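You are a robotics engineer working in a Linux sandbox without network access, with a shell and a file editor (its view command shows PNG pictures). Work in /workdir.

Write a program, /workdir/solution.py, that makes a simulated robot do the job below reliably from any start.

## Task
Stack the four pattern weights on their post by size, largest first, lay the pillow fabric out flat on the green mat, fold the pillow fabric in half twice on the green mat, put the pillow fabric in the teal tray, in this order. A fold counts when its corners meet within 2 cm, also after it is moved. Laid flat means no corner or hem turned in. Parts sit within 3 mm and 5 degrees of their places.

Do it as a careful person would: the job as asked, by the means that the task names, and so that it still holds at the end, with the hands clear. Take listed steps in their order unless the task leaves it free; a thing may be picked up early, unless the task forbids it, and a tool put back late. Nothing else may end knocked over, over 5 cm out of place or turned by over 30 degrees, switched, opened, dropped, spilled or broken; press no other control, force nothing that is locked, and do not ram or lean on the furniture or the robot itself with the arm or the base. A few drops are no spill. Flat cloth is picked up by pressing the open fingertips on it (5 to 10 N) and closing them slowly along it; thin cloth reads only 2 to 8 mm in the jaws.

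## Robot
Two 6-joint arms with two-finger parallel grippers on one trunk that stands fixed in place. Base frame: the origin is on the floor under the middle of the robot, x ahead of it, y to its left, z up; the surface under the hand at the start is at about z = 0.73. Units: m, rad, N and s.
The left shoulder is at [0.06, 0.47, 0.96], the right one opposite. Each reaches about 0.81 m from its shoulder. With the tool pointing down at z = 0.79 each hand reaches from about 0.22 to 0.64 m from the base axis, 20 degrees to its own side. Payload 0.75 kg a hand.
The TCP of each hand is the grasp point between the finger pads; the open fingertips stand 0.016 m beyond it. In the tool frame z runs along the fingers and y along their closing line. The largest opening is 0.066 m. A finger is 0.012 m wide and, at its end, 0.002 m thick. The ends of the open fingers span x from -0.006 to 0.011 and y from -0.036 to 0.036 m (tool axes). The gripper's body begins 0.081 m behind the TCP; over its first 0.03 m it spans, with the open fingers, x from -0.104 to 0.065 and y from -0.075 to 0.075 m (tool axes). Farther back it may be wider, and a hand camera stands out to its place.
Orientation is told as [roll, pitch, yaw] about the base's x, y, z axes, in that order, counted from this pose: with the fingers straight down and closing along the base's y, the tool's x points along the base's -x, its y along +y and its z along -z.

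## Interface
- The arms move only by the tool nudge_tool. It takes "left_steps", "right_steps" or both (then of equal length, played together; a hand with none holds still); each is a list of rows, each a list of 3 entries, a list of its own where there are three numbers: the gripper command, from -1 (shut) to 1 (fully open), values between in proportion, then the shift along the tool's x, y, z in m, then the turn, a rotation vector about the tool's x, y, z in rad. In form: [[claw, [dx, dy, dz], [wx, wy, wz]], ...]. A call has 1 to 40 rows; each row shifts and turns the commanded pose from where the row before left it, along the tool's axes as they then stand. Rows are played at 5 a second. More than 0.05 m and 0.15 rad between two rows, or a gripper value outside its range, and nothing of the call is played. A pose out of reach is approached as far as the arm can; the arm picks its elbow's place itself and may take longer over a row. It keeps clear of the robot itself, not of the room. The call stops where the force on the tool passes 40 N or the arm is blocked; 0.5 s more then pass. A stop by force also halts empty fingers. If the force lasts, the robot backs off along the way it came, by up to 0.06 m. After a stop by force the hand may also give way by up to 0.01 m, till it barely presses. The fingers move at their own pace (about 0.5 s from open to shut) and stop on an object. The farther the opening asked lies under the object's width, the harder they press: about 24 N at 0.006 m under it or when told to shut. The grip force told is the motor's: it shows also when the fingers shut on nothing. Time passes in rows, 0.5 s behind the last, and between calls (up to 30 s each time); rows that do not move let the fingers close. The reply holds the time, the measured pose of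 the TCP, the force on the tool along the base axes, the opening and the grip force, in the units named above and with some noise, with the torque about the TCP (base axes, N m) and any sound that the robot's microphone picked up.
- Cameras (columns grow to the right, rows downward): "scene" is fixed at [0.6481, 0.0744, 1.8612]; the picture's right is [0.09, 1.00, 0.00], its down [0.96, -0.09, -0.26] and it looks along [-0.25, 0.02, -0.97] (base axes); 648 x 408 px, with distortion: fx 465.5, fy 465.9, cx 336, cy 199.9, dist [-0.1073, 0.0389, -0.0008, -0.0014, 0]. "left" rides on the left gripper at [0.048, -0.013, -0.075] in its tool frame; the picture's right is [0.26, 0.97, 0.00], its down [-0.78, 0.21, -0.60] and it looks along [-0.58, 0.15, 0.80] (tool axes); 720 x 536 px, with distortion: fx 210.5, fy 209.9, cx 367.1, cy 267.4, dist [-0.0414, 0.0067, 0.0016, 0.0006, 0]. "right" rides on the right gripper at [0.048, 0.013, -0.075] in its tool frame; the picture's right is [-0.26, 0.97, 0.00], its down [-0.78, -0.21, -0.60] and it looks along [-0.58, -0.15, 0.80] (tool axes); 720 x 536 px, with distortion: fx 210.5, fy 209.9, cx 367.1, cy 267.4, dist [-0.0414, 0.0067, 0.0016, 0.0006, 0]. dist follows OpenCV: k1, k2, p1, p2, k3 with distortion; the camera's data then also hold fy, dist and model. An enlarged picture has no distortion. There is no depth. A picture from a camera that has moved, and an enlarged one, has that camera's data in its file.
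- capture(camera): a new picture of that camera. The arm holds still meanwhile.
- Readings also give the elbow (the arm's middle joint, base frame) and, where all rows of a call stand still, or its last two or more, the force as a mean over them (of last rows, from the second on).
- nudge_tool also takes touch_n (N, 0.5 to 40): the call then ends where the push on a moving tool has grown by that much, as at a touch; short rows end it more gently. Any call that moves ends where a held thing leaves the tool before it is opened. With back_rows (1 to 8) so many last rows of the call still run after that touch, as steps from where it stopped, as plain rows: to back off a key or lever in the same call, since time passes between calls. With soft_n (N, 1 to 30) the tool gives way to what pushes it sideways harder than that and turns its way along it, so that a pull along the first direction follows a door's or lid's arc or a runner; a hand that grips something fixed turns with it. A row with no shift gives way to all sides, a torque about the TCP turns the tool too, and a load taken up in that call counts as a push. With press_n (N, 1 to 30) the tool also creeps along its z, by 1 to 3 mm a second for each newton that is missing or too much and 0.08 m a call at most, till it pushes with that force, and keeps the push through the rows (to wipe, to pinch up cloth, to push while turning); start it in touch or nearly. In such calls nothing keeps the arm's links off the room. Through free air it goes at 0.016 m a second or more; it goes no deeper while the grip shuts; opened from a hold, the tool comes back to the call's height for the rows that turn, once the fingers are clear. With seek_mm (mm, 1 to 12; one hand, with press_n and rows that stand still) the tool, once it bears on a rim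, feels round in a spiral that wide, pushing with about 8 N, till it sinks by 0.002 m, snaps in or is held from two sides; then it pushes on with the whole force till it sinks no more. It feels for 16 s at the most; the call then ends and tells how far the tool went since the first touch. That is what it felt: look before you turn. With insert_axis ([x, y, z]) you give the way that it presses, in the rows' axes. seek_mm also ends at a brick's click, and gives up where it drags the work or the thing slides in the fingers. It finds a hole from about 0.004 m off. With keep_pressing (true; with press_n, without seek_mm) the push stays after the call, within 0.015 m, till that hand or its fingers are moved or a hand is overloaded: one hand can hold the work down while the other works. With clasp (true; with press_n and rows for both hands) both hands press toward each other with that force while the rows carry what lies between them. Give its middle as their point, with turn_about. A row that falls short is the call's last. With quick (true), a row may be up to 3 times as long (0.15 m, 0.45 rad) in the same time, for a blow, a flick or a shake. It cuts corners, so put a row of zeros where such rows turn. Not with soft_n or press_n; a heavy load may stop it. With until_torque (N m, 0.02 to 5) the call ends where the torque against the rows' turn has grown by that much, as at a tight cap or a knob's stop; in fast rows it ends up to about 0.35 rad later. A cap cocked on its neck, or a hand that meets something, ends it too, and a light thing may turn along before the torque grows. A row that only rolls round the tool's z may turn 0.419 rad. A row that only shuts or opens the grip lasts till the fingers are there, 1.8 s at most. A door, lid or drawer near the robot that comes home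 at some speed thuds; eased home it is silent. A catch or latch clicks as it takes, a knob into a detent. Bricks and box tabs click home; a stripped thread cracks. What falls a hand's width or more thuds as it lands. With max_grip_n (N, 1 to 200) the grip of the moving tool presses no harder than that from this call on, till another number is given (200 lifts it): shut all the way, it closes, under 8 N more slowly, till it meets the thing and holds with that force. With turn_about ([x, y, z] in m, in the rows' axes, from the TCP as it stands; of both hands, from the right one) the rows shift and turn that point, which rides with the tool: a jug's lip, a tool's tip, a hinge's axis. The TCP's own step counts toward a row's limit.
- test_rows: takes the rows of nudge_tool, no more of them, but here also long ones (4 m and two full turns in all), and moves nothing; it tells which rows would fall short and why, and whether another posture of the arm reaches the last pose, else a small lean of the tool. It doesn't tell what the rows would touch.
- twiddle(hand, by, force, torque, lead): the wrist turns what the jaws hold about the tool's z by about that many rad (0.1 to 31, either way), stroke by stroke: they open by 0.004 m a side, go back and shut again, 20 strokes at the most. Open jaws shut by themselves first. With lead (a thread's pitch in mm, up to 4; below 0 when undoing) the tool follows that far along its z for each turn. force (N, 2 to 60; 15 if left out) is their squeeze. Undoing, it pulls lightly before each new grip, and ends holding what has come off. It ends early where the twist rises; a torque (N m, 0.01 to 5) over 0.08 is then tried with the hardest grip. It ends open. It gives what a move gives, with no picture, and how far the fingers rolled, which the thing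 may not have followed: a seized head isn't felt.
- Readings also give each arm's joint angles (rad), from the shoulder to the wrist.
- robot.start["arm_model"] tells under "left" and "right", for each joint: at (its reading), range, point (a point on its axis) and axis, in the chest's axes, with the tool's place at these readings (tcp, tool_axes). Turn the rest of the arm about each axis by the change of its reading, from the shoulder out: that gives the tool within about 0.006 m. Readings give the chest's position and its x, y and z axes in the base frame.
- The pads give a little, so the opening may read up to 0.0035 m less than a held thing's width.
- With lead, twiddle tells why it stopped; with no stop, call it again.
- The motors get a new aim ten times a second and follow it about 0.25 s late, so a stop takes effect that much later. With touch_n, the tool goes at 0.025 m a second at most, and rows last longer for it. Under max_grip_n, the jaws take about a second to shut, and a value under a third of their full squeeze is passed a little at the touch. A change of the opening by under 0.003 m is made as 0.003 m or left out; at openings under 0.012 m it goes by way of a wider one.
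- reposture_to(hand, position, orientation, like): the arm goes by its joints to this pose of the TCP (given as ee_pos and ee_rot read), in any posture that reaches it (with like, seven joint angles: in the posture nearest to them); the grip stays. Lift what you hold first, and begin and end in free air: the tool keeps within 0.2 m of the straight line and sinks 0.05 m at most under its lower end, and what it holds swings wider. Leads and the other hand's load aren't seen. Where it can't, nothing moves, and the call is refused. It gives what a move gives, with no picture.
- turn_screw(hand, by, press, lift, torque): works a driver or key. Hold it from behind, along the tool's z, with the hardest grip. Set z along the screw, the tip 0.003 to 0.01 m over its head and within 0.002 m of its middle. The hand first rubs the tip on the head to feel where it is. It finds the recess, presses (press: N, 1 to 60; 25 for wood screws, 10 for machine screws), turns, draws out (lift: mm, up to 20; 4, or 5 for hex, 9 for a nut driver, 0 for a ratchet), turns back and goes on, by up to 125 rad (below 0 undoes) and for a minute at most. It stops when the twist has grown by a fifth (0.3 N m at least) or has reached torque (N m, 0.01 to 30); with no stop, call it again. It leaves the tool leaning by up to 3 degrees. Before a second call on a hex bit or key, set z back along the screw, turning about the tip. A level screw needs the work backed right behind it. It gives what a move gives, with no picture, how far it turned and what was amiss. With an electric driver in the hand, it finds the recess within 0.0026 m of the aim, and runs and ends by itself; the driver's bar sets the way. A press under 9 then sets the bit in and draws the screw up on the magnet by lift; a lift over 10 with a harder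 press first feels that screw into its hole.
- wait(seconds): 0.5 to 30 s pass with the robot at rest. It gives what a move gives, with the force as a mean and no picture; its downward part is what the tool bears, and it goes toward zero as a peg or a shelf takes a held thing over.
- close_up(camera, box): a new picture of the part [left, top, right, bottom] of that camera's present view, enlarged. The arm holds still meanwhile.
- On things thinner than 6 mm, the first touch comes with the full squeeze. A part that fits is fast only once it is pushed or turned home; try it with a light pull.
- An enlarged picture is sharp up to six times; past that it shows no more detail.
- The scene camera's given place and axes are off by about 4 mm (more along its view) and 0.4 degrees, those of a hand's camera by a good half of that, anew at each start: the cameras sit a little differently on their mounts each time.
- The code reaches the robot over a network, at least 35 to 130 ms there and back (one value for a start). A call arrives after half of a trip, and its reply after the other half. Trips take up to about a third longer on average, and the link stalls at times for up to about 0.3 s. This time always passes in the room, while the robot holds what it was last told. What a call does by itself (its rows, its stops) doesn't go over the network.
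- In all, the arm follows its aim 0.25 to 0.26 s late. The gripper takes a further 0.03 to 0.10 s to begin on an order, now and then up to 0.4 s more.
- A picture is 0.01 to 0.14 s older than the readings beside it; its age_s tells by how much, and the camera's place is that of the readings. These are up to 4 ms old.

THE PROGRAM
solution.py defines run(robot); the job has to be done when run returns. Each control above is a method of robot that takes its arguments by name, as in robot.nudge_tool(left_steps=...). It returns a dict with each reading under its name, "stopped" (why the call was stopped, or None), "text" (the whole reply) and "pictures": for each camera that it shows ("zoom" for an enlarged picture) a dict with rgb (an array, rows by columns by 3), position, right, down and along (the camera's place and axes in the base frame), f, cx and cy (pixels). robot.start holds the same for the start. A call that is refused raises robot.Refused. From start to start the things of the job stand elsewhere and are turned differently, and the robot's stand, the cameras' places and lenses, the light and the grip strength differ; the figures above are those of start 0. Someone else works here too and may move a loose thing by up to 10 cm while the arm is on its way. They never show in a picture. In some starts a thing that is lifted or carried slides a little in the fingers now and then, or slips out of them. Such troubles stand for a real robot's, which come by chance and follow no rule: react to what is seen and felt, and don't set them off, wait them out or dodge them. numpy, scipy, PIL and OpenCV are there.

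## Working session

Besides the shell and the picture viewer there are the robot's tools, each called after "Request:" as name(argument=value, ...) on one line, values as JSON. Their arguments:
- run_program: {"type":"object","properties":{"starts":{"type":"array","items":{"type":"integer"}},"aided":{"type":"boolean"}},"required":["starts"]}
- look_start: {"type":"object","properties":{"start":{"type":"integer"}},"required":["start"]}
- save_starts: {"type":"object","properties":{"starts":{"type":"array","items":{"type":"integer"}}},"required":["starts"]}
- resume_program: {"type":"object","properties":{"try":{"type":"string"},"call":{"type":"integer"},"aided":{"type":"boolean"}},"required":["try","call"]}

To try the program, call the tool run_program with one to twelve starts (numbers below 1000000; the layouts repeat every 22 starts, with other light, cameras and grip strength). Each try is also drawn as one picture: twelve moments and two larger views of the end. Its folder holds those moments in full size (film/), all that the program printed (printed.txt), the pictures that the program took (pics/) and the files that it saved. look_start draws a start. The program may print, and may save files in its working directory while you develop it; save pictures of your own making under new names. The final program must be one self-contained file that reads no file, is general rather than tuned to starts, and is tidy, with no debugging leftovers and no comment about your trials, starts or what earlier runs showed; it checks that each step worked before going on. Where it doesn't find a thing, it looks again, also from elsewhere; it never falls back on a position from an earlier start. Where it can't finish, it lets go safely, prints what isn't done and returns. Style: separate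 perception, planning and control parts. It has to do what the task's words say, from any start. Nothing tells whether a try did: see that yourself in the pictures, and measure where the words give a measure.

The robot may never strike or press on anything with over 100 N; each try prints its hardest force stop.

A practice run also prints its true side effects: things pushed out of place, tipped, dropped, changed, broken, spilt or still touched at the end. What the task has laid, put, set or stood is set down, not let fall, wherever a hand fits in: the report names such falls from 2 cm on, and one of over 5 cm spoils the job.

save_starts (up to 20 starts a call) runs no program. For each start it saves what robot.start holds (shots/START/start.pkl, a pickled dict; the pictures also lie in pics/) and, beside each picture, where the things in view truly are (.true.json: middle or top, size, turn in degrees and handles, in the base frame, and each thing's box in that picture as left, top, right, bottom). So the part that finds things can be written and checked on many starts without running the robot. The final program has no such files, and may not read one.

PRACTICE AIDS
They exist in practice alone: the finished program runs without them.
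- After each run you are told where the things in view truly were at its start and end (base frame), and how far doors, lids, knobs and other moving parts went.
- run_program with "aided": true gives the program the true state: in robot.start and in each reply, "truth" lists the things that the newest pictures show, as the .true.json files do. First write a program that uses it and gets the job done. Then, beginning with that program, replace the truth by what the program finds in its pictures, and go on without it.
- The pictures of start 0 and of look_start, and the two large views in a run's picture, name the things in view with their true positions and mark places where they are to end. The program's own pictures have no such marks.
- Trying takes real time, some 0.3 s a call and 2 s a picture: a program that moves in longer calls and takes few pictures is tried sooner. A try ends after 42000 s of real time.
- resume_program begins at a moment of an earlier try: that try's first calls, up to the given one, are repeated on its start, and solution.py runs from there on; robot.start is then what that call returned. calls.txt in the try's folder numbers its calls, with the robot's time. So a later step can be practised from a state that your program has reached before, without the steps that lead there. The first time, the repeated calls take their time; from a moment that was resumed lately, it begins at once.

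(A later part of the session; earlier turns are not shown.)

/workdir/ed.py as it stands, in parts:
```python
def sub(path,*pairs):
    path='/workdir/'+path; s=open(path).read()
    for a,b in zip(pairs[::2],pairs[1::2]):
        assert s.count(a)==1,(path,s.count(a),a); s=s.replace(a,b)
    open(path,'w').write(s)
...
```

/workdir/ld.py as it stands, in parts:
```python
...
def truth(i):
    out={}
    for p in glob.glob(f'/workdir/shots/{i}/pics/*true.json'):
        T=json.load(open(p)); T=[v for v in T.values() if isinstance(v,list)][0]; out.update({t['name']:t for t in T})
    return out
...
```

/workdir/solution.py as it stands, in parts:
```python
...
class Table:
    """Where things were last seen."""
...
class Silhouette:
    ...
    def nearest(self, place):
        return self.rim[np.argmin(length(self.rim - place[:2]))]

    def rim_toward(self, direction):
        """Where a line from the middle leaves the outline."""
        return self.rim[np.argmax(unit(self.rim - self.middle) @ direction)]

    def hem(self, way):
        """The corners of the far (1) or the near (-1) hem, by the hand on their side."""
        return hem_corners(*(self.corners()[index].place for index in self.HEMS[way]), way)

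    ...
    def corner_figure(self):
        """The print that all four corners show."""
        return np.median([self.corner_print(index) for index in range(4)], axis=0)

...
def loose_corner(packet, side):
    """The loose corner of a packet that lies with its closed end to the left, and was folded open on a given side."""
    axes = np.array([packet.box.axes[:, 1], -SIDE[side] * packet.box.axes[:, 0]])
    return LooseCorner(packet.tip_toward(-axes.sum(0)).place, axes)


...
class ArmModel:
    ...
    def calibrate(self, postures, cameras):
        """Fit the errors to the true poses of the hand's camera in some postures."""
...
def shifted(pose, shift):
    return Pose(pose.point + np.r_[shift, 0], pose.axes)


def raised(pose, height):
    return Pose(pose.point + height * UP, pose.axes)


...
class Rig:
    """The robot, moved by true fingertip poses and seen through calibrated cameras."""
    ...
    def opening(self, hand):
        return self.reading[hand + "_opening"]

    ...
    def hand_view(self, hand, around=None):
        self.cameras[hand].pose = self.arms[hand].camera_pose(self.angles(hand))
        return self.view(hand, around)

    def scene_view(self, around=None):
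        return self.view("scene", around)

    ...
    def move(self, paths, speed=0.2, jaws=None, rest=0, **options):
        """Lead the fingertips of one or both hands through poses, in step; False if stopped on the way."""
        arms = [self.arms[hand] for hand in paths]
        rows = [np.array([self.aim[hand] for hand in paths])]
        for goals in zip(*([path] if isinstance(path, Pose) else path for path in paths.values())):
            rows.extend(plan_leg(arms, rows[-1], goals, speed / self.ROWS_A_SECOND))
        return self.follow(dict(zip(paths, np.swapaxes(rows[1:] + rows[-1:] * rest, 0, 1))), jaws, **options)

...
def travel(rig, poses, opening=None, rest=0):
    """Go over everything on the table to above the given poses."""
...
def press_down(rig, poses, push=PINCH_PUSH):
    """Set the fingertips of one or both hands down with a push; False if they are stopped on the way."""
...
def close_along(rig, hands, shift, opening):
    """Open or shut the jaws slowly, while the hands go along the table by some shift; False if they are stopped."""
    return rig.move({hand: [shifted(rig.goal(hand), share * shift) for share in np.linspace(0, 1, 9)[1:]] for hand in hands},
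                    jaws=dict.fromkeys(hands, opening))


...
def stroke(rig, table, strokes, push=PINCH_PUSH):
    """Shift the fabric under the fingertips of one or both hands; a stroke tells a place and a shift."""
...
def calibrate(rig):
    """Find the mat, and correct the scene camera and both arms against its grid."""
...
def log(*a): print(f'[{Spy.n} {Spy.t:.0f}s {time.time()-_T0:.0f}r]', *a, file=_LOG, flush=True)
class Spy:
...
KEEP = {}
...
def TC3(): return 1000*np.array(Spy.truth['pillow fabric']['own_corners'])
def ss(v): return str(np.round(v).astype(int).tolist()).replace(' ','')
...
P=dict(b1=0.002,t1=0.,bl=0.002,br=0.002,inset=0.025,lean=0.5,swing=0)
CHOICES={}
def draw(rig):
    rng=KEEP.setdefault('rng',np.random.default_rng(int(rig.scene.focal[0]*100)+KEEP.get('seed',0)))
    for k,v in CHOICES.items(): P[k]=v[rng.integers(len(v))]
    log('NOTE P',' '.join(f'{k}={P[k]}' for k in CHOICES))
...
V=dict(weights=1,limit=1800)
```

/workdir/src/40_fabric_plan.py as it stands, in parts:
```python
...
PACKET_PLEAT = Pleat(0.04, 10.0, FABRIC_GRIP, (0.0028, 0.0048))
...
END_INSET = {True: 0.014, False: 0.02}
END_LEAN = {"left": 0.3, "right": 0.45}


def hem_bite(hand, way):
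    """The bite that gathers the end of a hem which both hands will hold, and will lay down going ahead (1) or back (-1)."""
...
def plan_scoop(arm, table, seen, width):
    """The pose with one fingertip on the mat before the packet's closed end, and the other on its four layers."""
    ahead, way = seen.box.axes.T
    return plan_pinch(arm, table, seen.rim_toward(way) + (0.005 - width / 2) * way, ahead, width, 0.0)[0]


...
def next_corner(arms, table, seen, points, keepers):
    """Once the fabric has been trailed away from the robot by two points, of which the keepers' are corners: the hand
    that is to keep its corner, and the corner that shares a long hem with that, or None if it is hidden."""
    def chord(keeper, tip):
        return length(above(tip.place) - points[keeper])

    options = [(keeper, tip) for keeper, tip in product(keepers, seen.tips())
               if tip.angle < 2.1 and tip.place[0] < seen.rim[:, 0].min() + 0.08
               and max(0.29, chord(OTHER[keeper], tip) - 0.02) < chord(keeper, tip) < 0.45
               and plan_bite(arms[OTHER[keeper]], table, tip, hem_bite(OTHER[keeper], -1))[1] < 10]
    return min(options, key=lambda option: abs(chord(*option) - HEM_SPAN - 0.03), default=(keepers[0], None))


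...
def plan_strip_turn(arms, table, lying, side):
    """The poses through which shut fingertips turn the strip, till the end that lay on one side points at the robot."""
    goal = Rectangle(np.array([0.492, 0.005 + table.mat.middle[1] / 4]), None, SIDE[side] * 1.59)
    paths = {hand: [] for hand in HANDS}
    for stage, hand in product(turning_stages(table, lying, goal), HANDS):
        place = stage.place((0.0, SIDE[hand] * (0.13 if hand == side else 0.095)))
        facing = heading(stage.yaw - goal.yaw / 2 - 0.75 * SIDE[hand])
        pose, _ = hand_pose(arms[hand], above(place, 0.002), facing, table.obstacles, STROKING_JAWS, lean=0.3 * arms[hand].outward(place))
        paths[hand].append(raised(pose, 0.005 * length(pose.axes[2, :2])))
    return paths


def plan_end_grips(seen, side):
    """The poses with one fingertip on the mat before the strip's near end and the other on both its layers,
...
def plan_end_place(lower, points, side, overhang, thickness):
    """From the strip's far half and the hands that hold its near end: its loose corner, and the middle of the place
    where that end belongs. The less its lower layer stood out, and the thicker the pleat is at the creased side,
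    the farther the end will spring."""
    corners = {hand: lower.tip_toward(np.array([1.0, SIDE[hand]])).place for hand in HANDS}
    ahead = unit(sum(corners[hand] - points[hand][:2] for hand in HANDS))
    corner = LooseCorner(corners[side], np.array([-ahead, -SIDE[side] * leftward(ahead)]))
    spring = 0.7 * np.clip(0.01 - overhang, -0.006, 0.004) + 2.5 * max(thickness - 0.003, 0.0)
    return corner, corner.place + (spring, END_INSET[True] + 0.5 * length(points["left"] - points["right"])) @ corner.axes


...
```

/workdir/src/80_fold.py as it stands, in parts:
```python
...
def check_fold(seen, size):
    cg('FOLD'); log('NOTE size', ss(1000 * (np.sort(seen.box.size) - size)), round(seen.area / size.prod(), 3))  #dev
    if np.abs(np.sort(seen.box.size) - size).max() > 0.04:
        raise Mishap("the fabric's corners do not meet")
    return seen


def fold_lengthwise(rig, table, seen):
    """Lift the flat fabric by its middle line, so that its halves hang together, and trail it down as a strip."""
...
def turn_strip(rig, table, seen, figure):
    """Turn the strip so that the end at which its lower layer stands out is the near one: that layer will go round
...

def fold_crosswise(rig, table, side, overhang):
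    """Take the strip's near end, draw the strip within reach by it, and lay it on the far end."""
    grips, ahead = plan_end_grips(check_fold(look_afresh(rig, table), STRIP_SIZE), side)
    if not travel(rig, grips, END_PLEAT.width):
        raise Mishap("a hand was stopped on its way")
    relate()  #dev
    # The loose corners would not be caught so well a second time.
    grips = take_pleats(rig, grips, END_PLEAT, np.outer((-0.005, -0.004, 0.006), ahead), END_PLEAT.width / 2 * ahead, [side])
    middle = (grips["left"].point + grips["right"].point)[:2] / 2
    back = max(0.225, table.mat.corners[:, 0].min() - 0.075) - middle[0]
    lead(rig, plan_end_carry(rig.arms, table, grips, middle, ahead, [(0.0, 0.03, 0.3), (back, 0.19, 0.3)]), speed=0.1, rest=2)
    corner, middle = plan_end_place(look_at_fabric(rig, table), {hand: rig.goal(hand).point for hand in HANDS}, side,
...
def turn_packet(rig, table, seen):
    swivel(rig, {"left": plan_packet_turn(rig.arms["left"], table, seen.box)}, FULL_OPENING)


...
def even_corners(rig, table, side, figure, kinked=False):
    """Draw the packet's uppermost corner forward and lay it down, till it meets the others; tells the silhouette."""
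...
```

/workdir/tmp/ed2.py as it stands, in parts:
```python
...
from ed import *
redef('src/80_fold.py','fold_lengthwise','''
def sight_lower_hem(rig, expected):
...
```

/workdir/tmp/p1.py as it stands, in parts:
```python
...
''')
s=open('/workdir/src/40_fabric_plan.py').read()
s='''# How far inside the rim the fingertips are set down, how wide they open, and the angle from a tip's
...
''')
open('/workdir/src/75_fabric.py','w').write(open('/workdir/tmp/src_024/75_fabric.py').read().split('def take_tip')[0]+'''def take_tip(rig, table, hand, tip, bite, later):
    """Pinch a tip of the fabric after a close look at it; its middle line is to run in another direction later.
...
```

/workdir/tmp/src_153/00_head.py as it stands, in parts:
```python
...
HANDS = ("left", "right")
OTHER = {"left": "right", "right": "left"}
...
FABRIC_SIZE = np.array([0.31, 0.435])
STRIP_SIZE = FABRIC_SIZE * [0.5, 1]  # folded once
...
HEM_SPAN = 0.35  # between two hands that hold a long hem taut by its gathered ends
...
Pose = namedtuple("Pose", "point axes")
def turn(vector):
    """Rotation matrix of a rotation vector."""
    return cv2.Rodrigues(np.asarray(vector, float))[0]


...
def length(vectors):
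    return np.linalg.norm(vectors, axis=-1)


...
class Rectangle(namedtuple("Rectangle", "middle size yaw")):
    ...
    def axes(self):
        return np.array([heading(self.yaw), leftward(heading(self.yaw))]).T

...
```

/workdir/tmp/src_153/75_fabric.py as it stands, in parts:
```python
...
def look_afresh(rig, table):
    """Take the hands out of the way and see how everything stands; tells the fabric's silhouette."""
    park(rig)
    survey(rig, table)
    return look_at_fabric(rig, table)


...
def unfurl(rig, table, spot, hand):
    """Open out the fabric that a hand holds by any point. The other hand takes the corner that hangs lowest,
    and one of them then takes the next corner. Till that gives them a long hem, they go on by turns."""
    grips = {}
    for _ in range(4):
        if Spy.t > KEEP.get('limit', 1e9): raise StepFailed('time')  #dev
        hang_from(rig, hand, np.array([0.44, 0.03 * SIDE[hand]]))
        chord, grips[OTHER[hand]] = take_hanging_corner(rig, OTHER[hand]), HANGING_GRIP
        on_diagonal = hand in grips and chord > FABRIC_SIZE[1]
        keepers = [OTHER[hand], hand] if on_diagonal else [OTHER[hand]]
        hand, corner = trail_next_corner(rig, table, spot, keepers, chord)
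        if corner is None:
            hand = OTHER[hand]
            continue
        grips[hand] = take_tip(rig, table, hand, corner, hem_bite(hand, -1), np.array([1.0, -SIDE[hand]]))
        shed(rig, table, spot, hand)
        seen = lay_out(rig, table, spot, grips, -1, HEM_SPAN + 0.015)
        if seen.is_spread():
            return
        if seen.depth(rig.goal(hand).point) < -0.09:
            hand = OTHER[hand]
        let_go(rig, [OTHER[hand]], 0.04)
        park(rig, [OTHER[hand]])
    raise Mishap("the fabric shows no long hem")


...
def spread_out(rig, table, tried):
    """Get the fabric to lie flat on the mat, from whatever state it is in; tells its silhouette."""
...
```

```bash
cd /workdir; cp -r src tmp/src_154; cat > tmp/ed1.py <<'E'
import sys; sys.path.insert(0,'/workdir')
from ed import *
sub('src/75_fabric.py','''        on_diagonal = hand in grips and chord > FABRIC_SIZE[1]
        keepers = [OTHER[hand], hand] if on_diagonal else [OTHER[hand]]
''','''        keepers = [OTHER[hand], hand] if hand in grips else [OTHER[hand]]
''')
sub('src/40_fabric_plan.py','''    return min(options, key=lambda option: abs(chord(*option) - HEM_SPAN - 0.03), default=(keepers[0], None))''',
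'''    return min(options, key=lambda option: abs(chord(*option) - HEM_SPAN - 0.03) + 0.05 * (option[0] != keepers[-1]),
               default=(keepers[0], None))''',
'''    that is to keep its corner, and the corner that shares a long hem with that, or None if it is hidden."""''',
'''    that is to keep its corner, at best the last one, and the corner that shares a long hem with that, or None if it is hidden."""''',
'np.array([0.492, 0.005','np.array([0.504, 0.005','(0.13 if hand == side else 0.095)','(0.135 if hand == side else 0.083)',
'''    spring = 0.7 * np.clip(0.01 - overhang, -0.006, 0.004) + 2.5 * max(thickness - 0.003, 0.0)
    return corner, corner.place + (spring, END_INSET[True] + 0.5 * length(points["left"] - points["right"])) @ corner.axes''',
'''    spring = 0.7 * np.clip(0.01 - overhang, -0.006, 0.004) + 2.5 * max(thickness - 0.003, 0.0)
    middle = np.array([spring, END_INSET[True] + 0.5 * length(points["left"] - points["right"])])
    return corner, corner.place + (middle - CARRYING_CREEP) @ corner.axes''',
'''END_LEAN = {"left": 0.3, "right": 0.45}
''','''END_LEAN = {"left": 0.3, "right": 0.45}
# On the way into the tray a packet's upper half creeps back and outward; the second fold allows for this much of it.
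CARRYING_CREEP = np.array([0.002, -0.005])
''')
sub('src/80_fold.py','''def fold_crosswise(rig, table, side, overhang):
    """Take the strip's near end, draw the strip within reach by it, and lay it on the far end."""
    grips, ahead = plan_end_grips(check_fold(look_afresh(rig, table), STRIP_SIZE), side)
''','''def push_onto_mat(rig, table):
    """See that the strip's near end lies on the mat, at whose edge a fingertip would catch; tells its silhouette."""
    seen = check_fold(look_afresh(rig, table), STRIP_SIZE)
    depth = min(table.mat.depth(corner.place) for corner in seen.hem(-1).values())
    log('NOTE depth', round(1000 * depth))  #dev
    if depth > 0.007:
        return seen
    ahead = seen.box.axes[:, 0]
    stroke(rig, table, {HANDS[int(seen.middle[1] < 0)]: (seen.middle + 0.02 * ahead, (0.016 - depth) * ahead)}, 7.5)
    return check_fold(look_afresh(rig, table), STRIP_SIZE)


def fold_crosswise(rig, table, side, overhang):
    """Take the strip's near end, draw the strip within reach by it, and lay it on the far end."""
    grips, ahead = plan_end_grips(push_onto_mat(rig, table), side)
''')
E
python3 tmp/ed1.py; sed -n '/^def plan_scoop/,/^def plan_tray/p' src/40_fabric_plan.py; sed -n '/^class Rectangle/,/^class\|^def /p' src/00_head.py | head -60
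cat > e39.py <<'E'
def rel(side,order):
    f=Spy.truth['pillow fabric']; C=1000*np.array(f['own_corners']); return C
def main(robot):
    rig=Rig(robot); table=Table(calibrate(rig)); KEEP.update(limit=V.get('limit',300),seed=V.get('seed',0)); CHOICES.update(V.get('choices',{})); P.update(V.get('P',{}))
    try:
        flat=spread_out(rig,table,[]); log('NOTE FLAT',round(Spy.t)); figure=flat.corner_figure(); KEEP['figure']=figure
        side,overhang=turn_strip(rig,table,fold_lengthwise(rig,table,flat),figure)
        turn_packet(rig,table,fold_crosswise(rig,table,side,overhang))
        try: even_corners(rig,table,side,figure,kinked=True)
        except Mishap as e: log('NOTE MISHAP',e)
        (c1,c2),(c0,_),(c3,_)=KEEP['rel']
        while Spy.t<V['end']:
            seen=look_afresh(rig,table); draw(rig); corner=loose_corner(seen,side); R=corner.axes
            st=lambda:(TC3()[[c0,c3,c1],:2]-TC3()[c2,:2])@R.T
            A=st(); ahead,way=seen.box.axes.T; w=P['w']
            pose=plan_scoop(rig.arms['left'],table,seen,w)
            place=seen.nearest(seen.rim_toward(way)+P['lat']*R[1])+(0.005-w/2)*way
            pose=Pose(np.r_[place,pose.point[2]],turn(-P['tilt']*np.r_[ahead,0])@pose.axes)
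            travel(rig,{'left':pose},w)
            pleat=PACKET_PLEAT._replace(width=w,push=P['push']); follow=-w/2*way
            press_down(rig,{'left':pose},pleat.push); rig.hand_view('left')
            close_along(rig,['left'],follow,pleat.grip)
            rig.move({'left':raised(shifted(pose,follow),0.012)},speed=0.05,rest=2); o=rig.opening('left'); rig.hand_view('left'); rig.scene_view(); B=st()
            press_down(rig,{'left':shifted(pose,follow)}); close_along(rig,['left'],-follow,w); rig.move({'left':raised(pose,0.03)},speed=0.1); rig.hand_view('left')
            log('NOTE SCOOP',w,P['lat'],P['tilt'],P['push'],o,ss(A),ss(B-A),ss(st()-A),round(1000*Spy.truth['pillow fabric']['top_z']-730))
    except StepFailed as e: log('NOTE FAILED',e)
E
./v.sh e39.py "dict(limit=330,end=600,choices=dict(w=[0.03,0.035,0.04],lat=[-0.035,0,0.035],tilt=[0,0.06,0.12],push=[10.0]))"; python3 tmp/undef.py solution.py | grep -v "unused"
```

```text
def plan_scoop(arm, table, seen, width):
    """The pose with one fingertip on the mat before the packet's closed end, and the other on its four layers."""
    ahead, way = seen.box.axes.T
    return plan_pinch(arm, table, seen.rim_toward(way) + (0.005 - width / 2) * way, ahead, width, 0.0)[0]


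def plan_tray_entry(tray, side):
class Rectangle(namedtuple("Rectangle", "middle size yaw")):
    """A rectangle on the table; its first axis is the one nearer to the base's x."""

    @classmethod
    def around(cls, places):
        middle, size, degrees = cv2.minAreaRect(np.float32(places[:, :2] * 1000))
        quarters = round(degrees / 90)
        size = size[::-1] if quarters % 2 else size
        return cls(np.array(middle) / 1000, np.array(size) / 1000, np.radians(degrees - 90 * quarters))

    @property
    def axes(self):
        return np.array([heading(self.yaw), leftward(heading(self.yaw))]).T

    @property
    def corners(self):
        return self.place(np.array([[-1, -1], [1, -1], [1, 1], [-1, 1]]) * self.size / 2)

    @property
    def diagonals(self):
        """The directions in which the corners point."""
        return heading(self.yaw + np.pi / 4 * np.array([-3, -1, 1, 3]))

    def grown(self, margin):
        return self._replace(size=self.size + 2 * margin)

    def place(self, local):
        return self.middle + np.asarray(local) @ self.axes.T

    def local(self, places):
        return (np.asarray(places)[..., :2] - self.middle) @ self.axes

    def depth(self, places):
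        """How far places lie inside the outline; negative outside."""
        return (self.size / 2 - np.abs(self.local(places))).min(-1)


WORK_AREA = Rectangle(np.array([0.5, 0.0]), np.array([0.66, 1.3]), 0.0)


undefined STATE in restore
undefined FIRST_FOLD in swing_test
```

Request:
run_program(starts=[175,176,177,178,179,180,181,182,186,188,189,190], aided=true)

```text
start 175: the program ran to its end; ended at 362 s after 239 calls; force stops 0; side effects: none; picture: runs/155_start175/film.png
truly, at the start (base frame, m): weight post middle [0.556, -0.243, 0.772], turned 134.0 degrees; large pattern weight middle [0.404, -0.331, 0.744], turned -93.0 degrees; medium pattern weight middle [0.315, -0.258, 0.744], turned -93.0 degrees; small pattern weight middle [0.317, -0.325, 0.744], turned 107.0 degrees; tiny pattern weight middle [0.377, -0.255, 0.744], turned -66.0 degrees; pillow fabric middle [0.693, 0.452, 0.753], its own corners [[0.734, 0.569, 0.745], [0.575, 0.5, 0.739], [0.636, 0.337, 0.739], [0.822, 0.419, 0.747]], 27% lying open; green mat top [0.475, 0.075, 0.73], turned 90.0 degrees; fabric tray top [0.389, 0.5, 0.734], turned -90.0 degrees; pattern weight tray middle [0.359, -0.299, 0.736], turned -93.0 degrees; teal tray middle [0.389, 0.5, 0.75], turned -90.0 degrees; remnant basket middle [0.695, 0.45, 0.76], turned -68.0 degrees
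truly, at the end (base frame, m): weight post middle [0.556, -0.243, 0.772], turned 134.0 degrees; large pattern weight middle [0.404, -0.331, 0.744], turned -93.0 degrees; medium pattern weight middle [0.315, -0.258, 0.744], turned -93.0 degrees; small pattern weight middle [0.317, -0.325, 0.744], turned 107.0 degrees; tiny pattern weight middle [0.377, -0.255, 0.744], turned -66.0 degrees; pillow fabric middle [0.382, 0.094, 0.732], its own corners [[0.596, -0.073, 0.731], [0.418, 0.254, 0.731], [0.204, 0.234, 0.688], [0.296, -0.15, 0.731]], 91% lying open; green mat top [0.475, 0.075, 0.73], turned 90.0 degrees; fabric tray top [0.389, 0.5, 0.734], turned -90.0 degrees; pattern weight tray middle [0.359, -0.299, 0.736], turned -93.0 degrees

start 176: the program ran to its end; ended at 248 s after 189 calls; force stops 0; side effects: none; picture: runs/155_start176/film.png
truly, at the start (base frame, m): weight post middle [0.554, -0.252, 0.772], turned 93.0 degrees; large pattern weight middle [0.424, -0.294, 0.744], turned -69.0 degrees; medium pattern weight middle [0.313, -0.263, 0.744], turned -69.0 degrees; small pattern weight middle [0.332, -0.328, 0.744], turned -79.0 degrees; tiny pattern weight middle [0.396, -0.222, 0.744], turned -69.0 degrees; pillow fabric middle [0.685, 0.479, 0.753], its own corners [[0.739, 0.59, 0.745], [0.573, 0.54, 0.739], [0.615, 0.371, 0.739], [0.809, 0.431, 0.747]], 27% lying open; green mat top [0.475, 0.075, 0.73], turned 90.0 degrees; fabric tray top [0.39, 0.48, 0.734], turned -93.0 degrees; pattern weight tray middle [0.369, -0.283, 0.736], turned -69.0 degrees
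truly, at the end (base frame, m): weight post middle [0.554, -0.252, 0.772], turned 93.0 degrees; large pattern weight middle [0.424, -0.294, 0.744], turned -69.0 degrees; medium pattern weight middle [0.313, -0.263, 0.744], turned -69.0 degrees; small pattern weight middle [0.332, -0.328, 0.744], turned -79.0 degrees; tiny pattern weight middle [0.396, -0.222, 0.744], turned -69.0 degrees; pillow fabric middle [0.428, 0.052, 0.733], its own corners [[0.517, -0.17, 0.731], [0.481, 0.258, 0.739], [0.467, 0.276, 0.731], [0.521, -0.154, 0.731]], 52% lying open; green mat top [0.475, 0.075, 0.73], turned 90.0 degrees; fabric tray top [0.39, 0.48, 0.734], turned -93.0 degrees; pattern weight tray middle [0.369, -0.283, 0.736], turned -69.0 degrees; teal tray middle [0.39, 0.48, 0.75], turned -93.0 degrees

start 177: the program ran to its end; ended at 344 s after 229 calls; force stops 0; side effects: none; picture: runs/155_start177/film.png
truly, at the start (base frame, m): weight post middle [0.565, -0.33, 0.772], turned -36.0 degrees; large pattern weight middle [0.406, -0.416, 0.744], turned -94.0 degrees; medium pattern weight middle [0.318, -0.342, 0.744], turned -94.0 degrees; small pattern weight middle [0.331, -0.428, 0.744], turned -92.0 degrees; tiny pattern weight middle [0.412, -0.34, 0.744], turned -94.0 degrees; pillow fabric middle [0.647, 0.384, 0.753], its own corners [[0.762, 0.43, 0.745], [0.605, 0.505, 0.739], [0.523, 0.352, 0.739], [0.706, 0.266, 0.747]], 28% lying open; green mat top [0.475, -0.025, 0.73], turned 90.0 degrees; fabric tray top [0.37, 0.328, 0.734], turned -85.0 degrees; pattern weight tray middle [0.362, -0.383, 0.736], turned -94.0 degrees; teal tray middle [0.37, 0.328, 0.75], turned -85.0 degrees
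truly, at the end (base frame, m): weight post middle [0.565, -0.33, 0.772], turned -36.0 degrees; large pattern weight middle [0.406, -0.416, 0.744], turned -94.0 degrees; medium pattern weight middle [0.318, -0.342, 0.744], turned -94.0 degrees; small pattern weight middle [0.331, -0.428, 0.744], turned -92.0 degrees; tiny pattern weight middle [0.412, -0.34, 0.744], turned -94.0 degrees; pillow fabric middle [0.497, -0.063, 0.732], its own corners [[0.326, 0.138, 0.731], [0.37, -0.231, 0.734], [0.64, -0.278, 0.731], [0.633, 0.149, 0.745]], 91% lying open; green mat top [0.475, -0.025, 0.73], turned 90.0 degrees; fabric tray top [0.37, 0.328, 0.734], turned -85.0 degrees; teal tray middle [0.37, 0.328, 0.75], turned -85.0 degrees; pattern weight tray middle [0.362, -0.383, 0.736], turned -94.0 degrees

start 178: the program ran to its end; ended at 618 s after 483 calls; force stops 0; side effects: none; picture: runs/155_start178/film.png
truly, at the start (base frame, m): weight post middle [0.533, -0.404, 0.772], turned 109.0 degrees; large pattern weight middle [0.399, -0.451, 0.744], turned -98.0 degrees; medium pattern weight middle [0.315, -0.371, 0.744], turned -98.0 degrees; small pattern weight middle [0.305, -0.449, 0.744], turned -98.0 degrees; tiny pattern weight middle [0.409, -0.375, 0.744], turned -98.0 degrees; pillow fabric middle [0.696, 0.343, 0.753], its own corners [[0.748, 0.454, 0.745], [0.583, 0.402, 0.739], [0.628, 0.234, 0.739], [0.82, 0.297, 0.747]], 27% lying open; green mat top [0.475, -0.025, 0.73], turned 90.0 degrees; fabric tray top [0.383, 0.321, 0.734], turned -81.0 degrees; pattern weight tray middle [0.356, -0.415, 0.736], turned -98.0 degrees; teal tray middle [0.383, 0.321, 0.75], turned -81.0 degrees
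truly, at the end (base frame, m): weight post middle [0.533, -0.404, 0.772], turned 109.0 degrees; large pattern weight middle [0.399, -0.451, 0.744], turned -98.0 degrees; medium pattern weight middle [0.315, -0.371, 0.744], turned -98.0 degrees; small pattern weight middle [0.305, -0.449, 0.744], turned -98.0 degrees; tiny pattern weight middle [0.409, -0.375, 0.744], turned -98.0 degrees; pillow fabric middle [0.435, -0.064, 0.734], its own corners [[0.393, -0.165, 0.738], [0.399, -0.189, 0.731], [0.399, -0.201, 0.731], [0.409, -0.183, 0.735]], 29% lying open; green mat top [0.475, -0.025, 0.73], turned 90.0 degrees; fabric tray top [0.383, 0.321, 0.734], turned -81.0 degrees; teal tray middle [0.383, 0.321, 0.75], turned -81.0 degrees; pattern weight tray middle [0.356, -0.415, 0.736], turned -98.0 degrees

start 179: the program ran to its end; ended at 387 s after 279 calls; force stops 0; side effects: none; picture: runs/155_start179/film.png
truly, at the start (base frame, m): weight post middle [0.569, -0.28, 0.772], turned -178.0 degrees; large pattern weight middle [0.437, -0.343, 0.744], turned -105.0 degrees; medium pattern weight middle [0.364, -0.253, 0.744], turned -105.0 degrees; small pattern weight middle [0.331, -0.317, 0.744], turned -63.0 degrees; tiny pattern weight middle [0.457, -0.268, 0.744], turned -105.0 degrees; pillow fabric middle [0.679, 0.483, 0.753], its own corners [[0.743, 0.588, 0.745], [0.573, 0.554, 0.739], [0.6, 0.382, 0.739], [0.798, 0.423, 0.747]], 28% lying open; green mat top [0.475, 0.075, 0.73], turned 90.0 degrees; fabric tray top [0.384, 0.413, 0.734], turned -91.0 degrees; pattern weight tray middle [0.399, -0.302, 0.736], turned -105.0 degrees; teal tray middle [0.384, 0.413, 0.75], turned -91.0 degrees
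truly, at the end (base frame, m): weight post middle [0.569, -0.28, 0.772], turned -178.0 degrees; large pattern weight middle [0.437, -0.343, 0.744], turned -105.0 degrees; medium pattern weight middle [0.364, -0.253, 0.744], turned -105.0 degrees; small pattern weight middle [0.331, -0.317, 0.744], turned -63.0 degrees; tiny pattern weight middle [0.457, -0.268, 0.744], turned -105.0 degrees; pillow fabric middle [0.474, 0.065, 0.732], its own corners [[0.343, -0.162, 0.74], [0.303, 0.26, 0.731], [0.609, 0.287, 0.731], [0.621, -0.124, 0.731]], 96% lying open; green mat top [0.475, 0.075, 0.73], turned 90.0 degrees; fabric tray top [0.384, 0.413, 0.734], turned -91.0 degrees; pattern weight tray middle [0.399, -0.302, 0.736], turned -105.0 degrees; teal tray middle [0.384, 0.413, 0.75], turned -91.0 degrees

start 180: the program ran to its end; ended at 616 s after 426 calls; force stops 0; side effects: none; picture: runs/155_start180/film.png
truly, at the start (base frame, m): weight post middle [0.562, -0.352, 0.772], turned 2.0 degrees; large pattern weight middle [0.422, -0.427, 0.744], turned 68.0 degrees; medium pattern weight middle [0.326, -0.364, 0.744], turned -77.0 degrees; small pattern weight middle [0.344, -0.44, 0.744], turned -77.0 degrees; tiny pattern weight middle [0.415, -0.334, 0.744], turned -77.0 degrees; pillow fabric middle [0.63, 0.399, 0.753], its own corners [[0.716, 0.488, 0.745], [0.543, 0.492, 0.739], [0.53, 0.319, 0.739], [0.733, 0.315, 0.747]], 27% lying open; green mat top [0.475, -0.025, 0.73], turned 90.0 degrees; fabric tray top [0.368, 0.356, 0.734], turned -88.0 degrees; teal tray middle [0.368, 0.356, 0.75], turned -88.0 degrees; pattern weight tray middle [0.38, -0.39, 0.736], turned -77.0 degrees
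truly, at the end (base frame, m): weight post middle [0.562, -0.352, 0.772], turned 2.0 degrees; large pattern weight middle [0.422, -0.427, 0.744], turned 68.0 degrees; medium pattern weight middle [0.326, -0.364, 0.744], turned -77.0 degrees; small pattern weight middle [0.344, -0.44, 0.744], turned -77.0 degrees; tiny pattern weight middle [0.415, -0.334, 0.744], turned -77.0 degrees; pillow fabric middle [0.375, -0.082, 0.734], its own corners [[0.449, -0.202, 0.731], [0.428, -0.197, 0.733], [0.455, -0.157, 0.737], [0.451, -0.19, 0.731]], 27% lying open; green mat top [0.475, -0.025, 0.73], turned 90.0 degrees; fabric tray top [0.368, 0.356, 0.734], turned -88.0 degrees; teal tray middle [0.368, 0.356, 0.75], turned -88.0 degrees; pattern weight tray middle [0.38, -0.39, 0.736], turned -77.0 degrees; remnant basket middle [0.631, 0.396, 0.76], turned -93.0 degrees

start 181: the program ran to its end; ended at 607 s after 448 calls; force stops 0; side effects: none; picture: runs/155_start181/film.png
truly, at the start (base frame, m): weight post middle [0.574, -0.277, 0.772], turned -60.0 degrees; large pattern weight middle [0.427, -0.377, 0.744], turned -82.0 degrees; medium pattern weight middle [0.344, -0.328, 0.744], turned -149.0 degrees; small pattern weight middle [0.337, -0.4, 0.744], turned -82.0 degrees; tiny pattern weight middle [0.419, -0.289, 0.744], turned 31.0 degrees; pillow fabric middle [0.681, 0.433, 0.753], its own corners [[0.752, 0.534, 0.745], [0.58, 0.512, 0.739], [0.595, 0.338, 0.739], [0.795, 0.366, 0.747]], 27% lying open; green mat top [0.475, 0.025, 0.73], turned 90.0 degrees; fabric tray top [0.385, 0.411, 0.734], turned -86.0 degrees; pattern weight tray middle [0.377, -0.354, 0.736], turned -82.0 degrees; teal tray middle [0.385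, 0.411, 0.75], turned -86.0 degrees
truly, at the end (base frame, m): weight post middle [0.574, -0.277, 0.772], turned -60.0 degrees; large pattern weight middle [0.427, -0.377, 0.744], turned -82.0 degrees; medium pattern weight middle [0.344, -0.328, 0.744], turned -149.0 degrees; small pattern weight middle [0.337, -0.4, 0.744], turned -82.0 degrees; tiny pattern weight middle [0.419, -0.289, 0.744], turned 31.0 degrees; pillow fabric middle [0.426, 0.06, 0.734], its own corners [[0.377, -0.041, 0.749], [0.376, -0.05, 0.731], [0.374, -0.061, 0.731], [0.392, -0.049, 0.741]], 28% lying open; green mat top [0.475, 0.025, 0.73], turned 90.0 degrees; fabric tray top [0.385, 0.411, 0.734], turned -86.0 degrees; teal tray middle [0.385, 0.411, 0.75], turned -86.0 degrees; pattern weight tray middle [0.377, -0.354, 0.736], turned -82.0 degrees; remnant basket middle [0.682, 0.431, 0.76], turned -84.0 degrees

start 182: the program ran to its end; ended at 339 s after 230 calls; force stops 0; side effects: none; picture: runs/155_start182/film.png
truly, at the start (base frame, m): weight post middle [0.544, -0.309, 0.772], turned -153.0 degrees; large pattern weight middle [0.416, -0.442, 0.744], turned -94.0 degrees; medium pattern weight middle [0.328, -0.368, 0.744], turned -94.0 degrees; small pattern weight middle [0.325, -0.454, 0.744], turned -151.0 degrees; tiny pattern weight middle [0.421, -0.365, 0.744], turned -94.0 degrees; pillow fabric middle [0.656, 0.328, 0.753], its own corners [[0.773, 0.368, 0.745], [0.621, 0.451, 0.739], [0.53, 0.303, 0.739], [0.709, 0.207, 0.747]], 27% lying open; green mat top [0.475, -0.025, 0.73], turned 90.0 degrees; fabric tray top [0.366, 0.381, 0.734], turned -96.0 degrees; pattern weight tray middle [0.371, -0.409, 0.736],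 turned -94.0 degrees
truly, at the end (base frame, m): weight post middle [0.544, -0.309, 0.772], turned -153.0 degrees; large pattern weight middle [0.416, -0.442, 0.744], turned -94.0 degrees; medium pattern weight middle [0.328, -0.368, 0.744], turned -94.0 degrees; small pattern weight middle [0.325, -0.454, 0.744], turned -151.0 degrees; tiny pattern weight middle [0.421, -0.365, 0.744], turned -94.0 degrees; pillow fabric middle [0.438, -0.02, 0.732], its own corners [[0.32, -0.268, 0.733], [0.249, 0.157, 0.731], [0.541, 0.223, 0.731], [0.626, -0.205, 0.734]], 98% lying open; green mat top [0.475, -0.025, 0.73], turned 90.0 degrees; fabric tray top [0.366, 0.381, 0.734], turned -96.0 degrees; teal tray middle [0.366, 0.381, 0.75], turned -96.0 degrees; pattern weight tray middle [0.371, -0.409, 0.736], turned -94.0 degrees

start 186: the program ran to its end; ended at 613 s after 484 calls; force stops 1, the hardest at 46 N; side effects: none; picture: runs/155_start186/film.png
truly, at the start (base frame, m): weight post middle [0.583, -0.274, 0.772], turned 79.0 degrees; large pattern weight middle [0.467, -0.388, 0.744], turned -84.0 degrees; medium pattern weight middle [0.367, -0.329, 0.744], turned -84.0 degrees; small pattern weight middle [0.375, -0.407, 0.744], turned -84.0 degrees; tiny pattern weight middle [0.477, -0.314, 0.744], turned 145.0 degrees; pillow fabric middle [0.664, 0.413, 0.753], its own corners [[0.736, 0.513, 0.745], [0.564, 0.493, 0.739], [0.577, 0.319, 0.739], [0.778, 0.345, 0.747]], 27% lying open; green mat top [0.525, 0.025, 0.73], turned 90.0 degrees; fabric tray top [0.407, 0.382, 0.734], turned -88.0 degrees; teal tray middle [0.407, 0.382, 0.75], turned -88.0 degrees; pattern weight tray middle [0.417, -0.363, 0.736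], turned -84.0 degrees; remnant basket middle [0.665, 0.41, 0.76], turned -84.0 degrees
truly, at the end (base frame, m): weight post middle [0.583, -0.274, 0.772], turned 79.0 degrees; large pattern weight middle [0.467, -0.388, 0.744], turned -84.0 degrees; medium pattern weight middle [0.367, -0.329, 0.744], turned -84.0 degrees; small pattern weight middle [0.375, -0.407, 0.744], turned -84.0 degrees; tiny pattern weight middle [0.477, -0.314, 0.744], turned 145.0 degrees; pillow fabric middle [0.425, -0.046, 0.734], its own corners [[0.324, -0.039, 0.738], [0.395, -0.163, 0.731], [0.395, -0.177, 0.731], [0.398, -0.179, 0.731]], 30% lying open; green mat top [0.525, 0.025, 0.73], turned 90.0 degrees; fabric tray top [0.407, 0.382, 0.734], turned -88.0 degrees; teal tray middle [0.407, 0.382, 0.75], turned -88.0 degrees; pattern weight tray middle [0.417, -0.363, 0.736], turned -84.0 degrees; remnant basket middle [0.665, 0.41, 0.76], turned -84.0 degrees

start 188: the program ran to its end; ended at 614 s after 451 calls; force stops 0; side effects: none; picture: runs/155_start188/film.png
truly, at the start (base frame, m): weight post middle [0.611, -0.281, 0.772], turned -6.0 degrees; large pattern weight middle [0.476, -0.364, 0.744], turned -85.0 degrees; medium pattern weight middle [0.377, -0.305, 0.744], turned -85.0 degrees; small pattern weight middle [0.385, -0.383, 0.744], turned -85.0 degrees; tiny pattern weight middle [0.455, -0.307, 0.744], turned 6.0 degrees; pillow fabric middle [0.657, 0.45, 0.753], its own corners [[0.732, 0.547, 0.745], [0.56, 0.533, 0.739], [0.566, 0.359, 0.739], [0.767, 0.377, 0.747]], 27% lying open; green mat top [0.525, 0.025, 0.73], turned 90.0 degrees; fabric tray top [0.406, 0.435, 0.734], turned -88.0 degrees; pattern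 weight tray middle [0.427, -0.339, 0.736], turned -85.0 degrees; teal tray middle [0.406, 0.435, 0.75], turned -88.0 degrees
truly, at the end (base frame, m): weight post middle [0.663, -0.339, 0.772], turned -7.0 degrees; large pattern weight middle [0.476, -0.364, 0.744], turned -85.0 degrees; medium pattern weight middle [0.377, -0.305, 0.744], turned -85.0 degrees; small pattern weight middle [0.385, -0.383, 0.744], turned -85.0 degrees; tiny pattern weight middle [0.455, -0.307, 0.744], turned 6.0 degrees; pillow fabric middle [0.427, 0.003, 0.734], its own corners [[0.382, -0.101, 0.74], [0.396, -0.12, 0.731], [0.399, -0.132, 0.731], [0.403, -0.115, 0.733]], 28% lying open; green mat top [0.525, 0.025, 0.73], turned 90.0 degrees; fabric tray top [0.406, 0.435, 0.734], turned -88.0 degrees; teal tray middle [0.406, 0.435, 0.75], turned -88.0 degrees; pattern weight tray middle [0.427, -0.339, 0.736], turned -85.0 degrees; remnant basket middle [0.658, 0.447, 0.76], turned -87.0 degrees

start 189: the program ran to its end; ended at 609 s after 477 calls; force stops 0; side effects: none; picture: runs/155_start189/film.png
truly, at the start (base frame, m): weight post middle [0.573, -0.384, 0.772], turned 38.0 degrees; large pattern weight middle [0.407, -0.437, 0.744], turned -86.0 degrees; medium pattern weight middle [0.309, -0.376, 0.744], turned -86.0 degrees; small pattern weight middle [0.315, -0.454, 0.744], turned -86.0 degrees; tiny pattern weight middle [0.401, -0.36, 0.744], turned -86.0 degrees; pillow fabric middle [0.607, 0.377, 0.753], its own corners [[0.681, 0.475, 0.745], [0.509, 0.459, 0.739], [0.518, 0.285, 0.739], [0.719, 0.306, 0.747]], 27% lying open; green mat top [0.475, -0.025, 0.73], turned 90.0 degrees; fabric tray top [0.357, 0.369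, 0.734], turned -91.0 degrees; pattern weight tray middle [0.358, -0.41, 0.736], turned -86.0 degrees; teal tray middle [0.357, 0.369, 0.75], turned -91.0 degrees
truly, at the end (base frame, m): weight post middle [0.573, -0.384, 0.772], turned 38.0 degrees; large pattern weight middle [0.407, -0.437, 0.744], turned -86.0 degrees; medium pattern weight middle [0.309, -0.376, 0.744], turned -86.0 degrees; small pattern weight middle [0.315, -0.454, 0.744], turned -86.0 degrees; tiny pattern weight middle [0.401, -0.36, 0.744], turned -86.0 degrees; pillow fabric middle [0.373, -0.105, 0.734], its own corners [[0.266, -0.148, 0.731], [0.331, -0.243, 0.731], [0.329, -0.251, 0.731], [0.328, -0.199, 0.733]], 32% lying open; green mat top [0.475, -0.025, 0.73], turned 90.0 degrees; fabric tray top [0.357, 0.369, 0.734], turned -91.0 degrees; teal tray middle [0.357, 0.369, 0.75], turned -91.0 degrees; pattern weight tray middle [0.358, -0.41, 0.736], turned -86.0 degrees; remnant basket middle [0.608, 0.374, 0.76], turned -86.0 degrees

start 190: the program ran to its end; ended at 619 s after 478 calls; force stops 0; side effects: none; picture: runs/155_start190/film.png
truly, at the start (base frame, m): weight post middle [0.538, -0.327, 0.772], turned -24.0 degrees; large pattern weight middle [0.376, -0.44, 0.744], turned -41.0 degrees; medium pattern weight middle [0.298, -0.362, 0.744], turned -91.0 degrees; small pattern weight middle [0.296, -0.44, 0.744], turned -91.0 degrees; tiny pattern weight middle [0.367, -0.346, 0.744], turned 179.0 degrees; pillow fabric middle [0.627, 0.394, 0.753], its own corners [[0.733, 0.456, 0.745], [0.567, 0.507, 0.739], [0.509, 0.343, 0.739], [0.703, 0.285, 0.747]], 28% lying open; green mat top [0.475, -0.025, 0.73], turned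 90.0 degrees; fabric tray top [0.37, 0.39, 0.734], turned -90.0 degrees; pattern weight tray middle [0.343, -0.401, 0.736], turned -91.0 degrees; teal tray middle [0.37, 0.39, 0.75], turned -90.0 degrees
truly, at the end (base frame, m): weight post middle [0.538, -0.327, 0.772], turned -24.0 degrees; large pattern weight middle [0.376, -0.44, 0.744], turned -41.0 degrees; medium pattern weight middle [0.298, -0.362, 0.744], turned -91.0 degrees; small pattern weight middle [0.296, -0.44, 0.744], turned -91.0 degrees; tiny pattern weight middle [0.367, -0.346, 0.744], turned 179.0 degrees; pillow fabric middle [0.394, -0.094, 0.734], its own corners [[0.334, -0.183, 0.731], [0.363, -0.223, 0.732], [0.363, -0.232, 0.733], [0.374, -0.211, 0.739]], 29% lying open; green mat top [0.475, -0.025, 0.73], turned 90.0 degrees; fabric tray top [0.37, 0.39, 0.734], turned -90.0 degrees; teal tray middle [0.37, 0.39, 0.75], turned -90.0 degrees; pattern weight tray middle [0.343, -0.401, 0.736], turned -91.0 degrees
```

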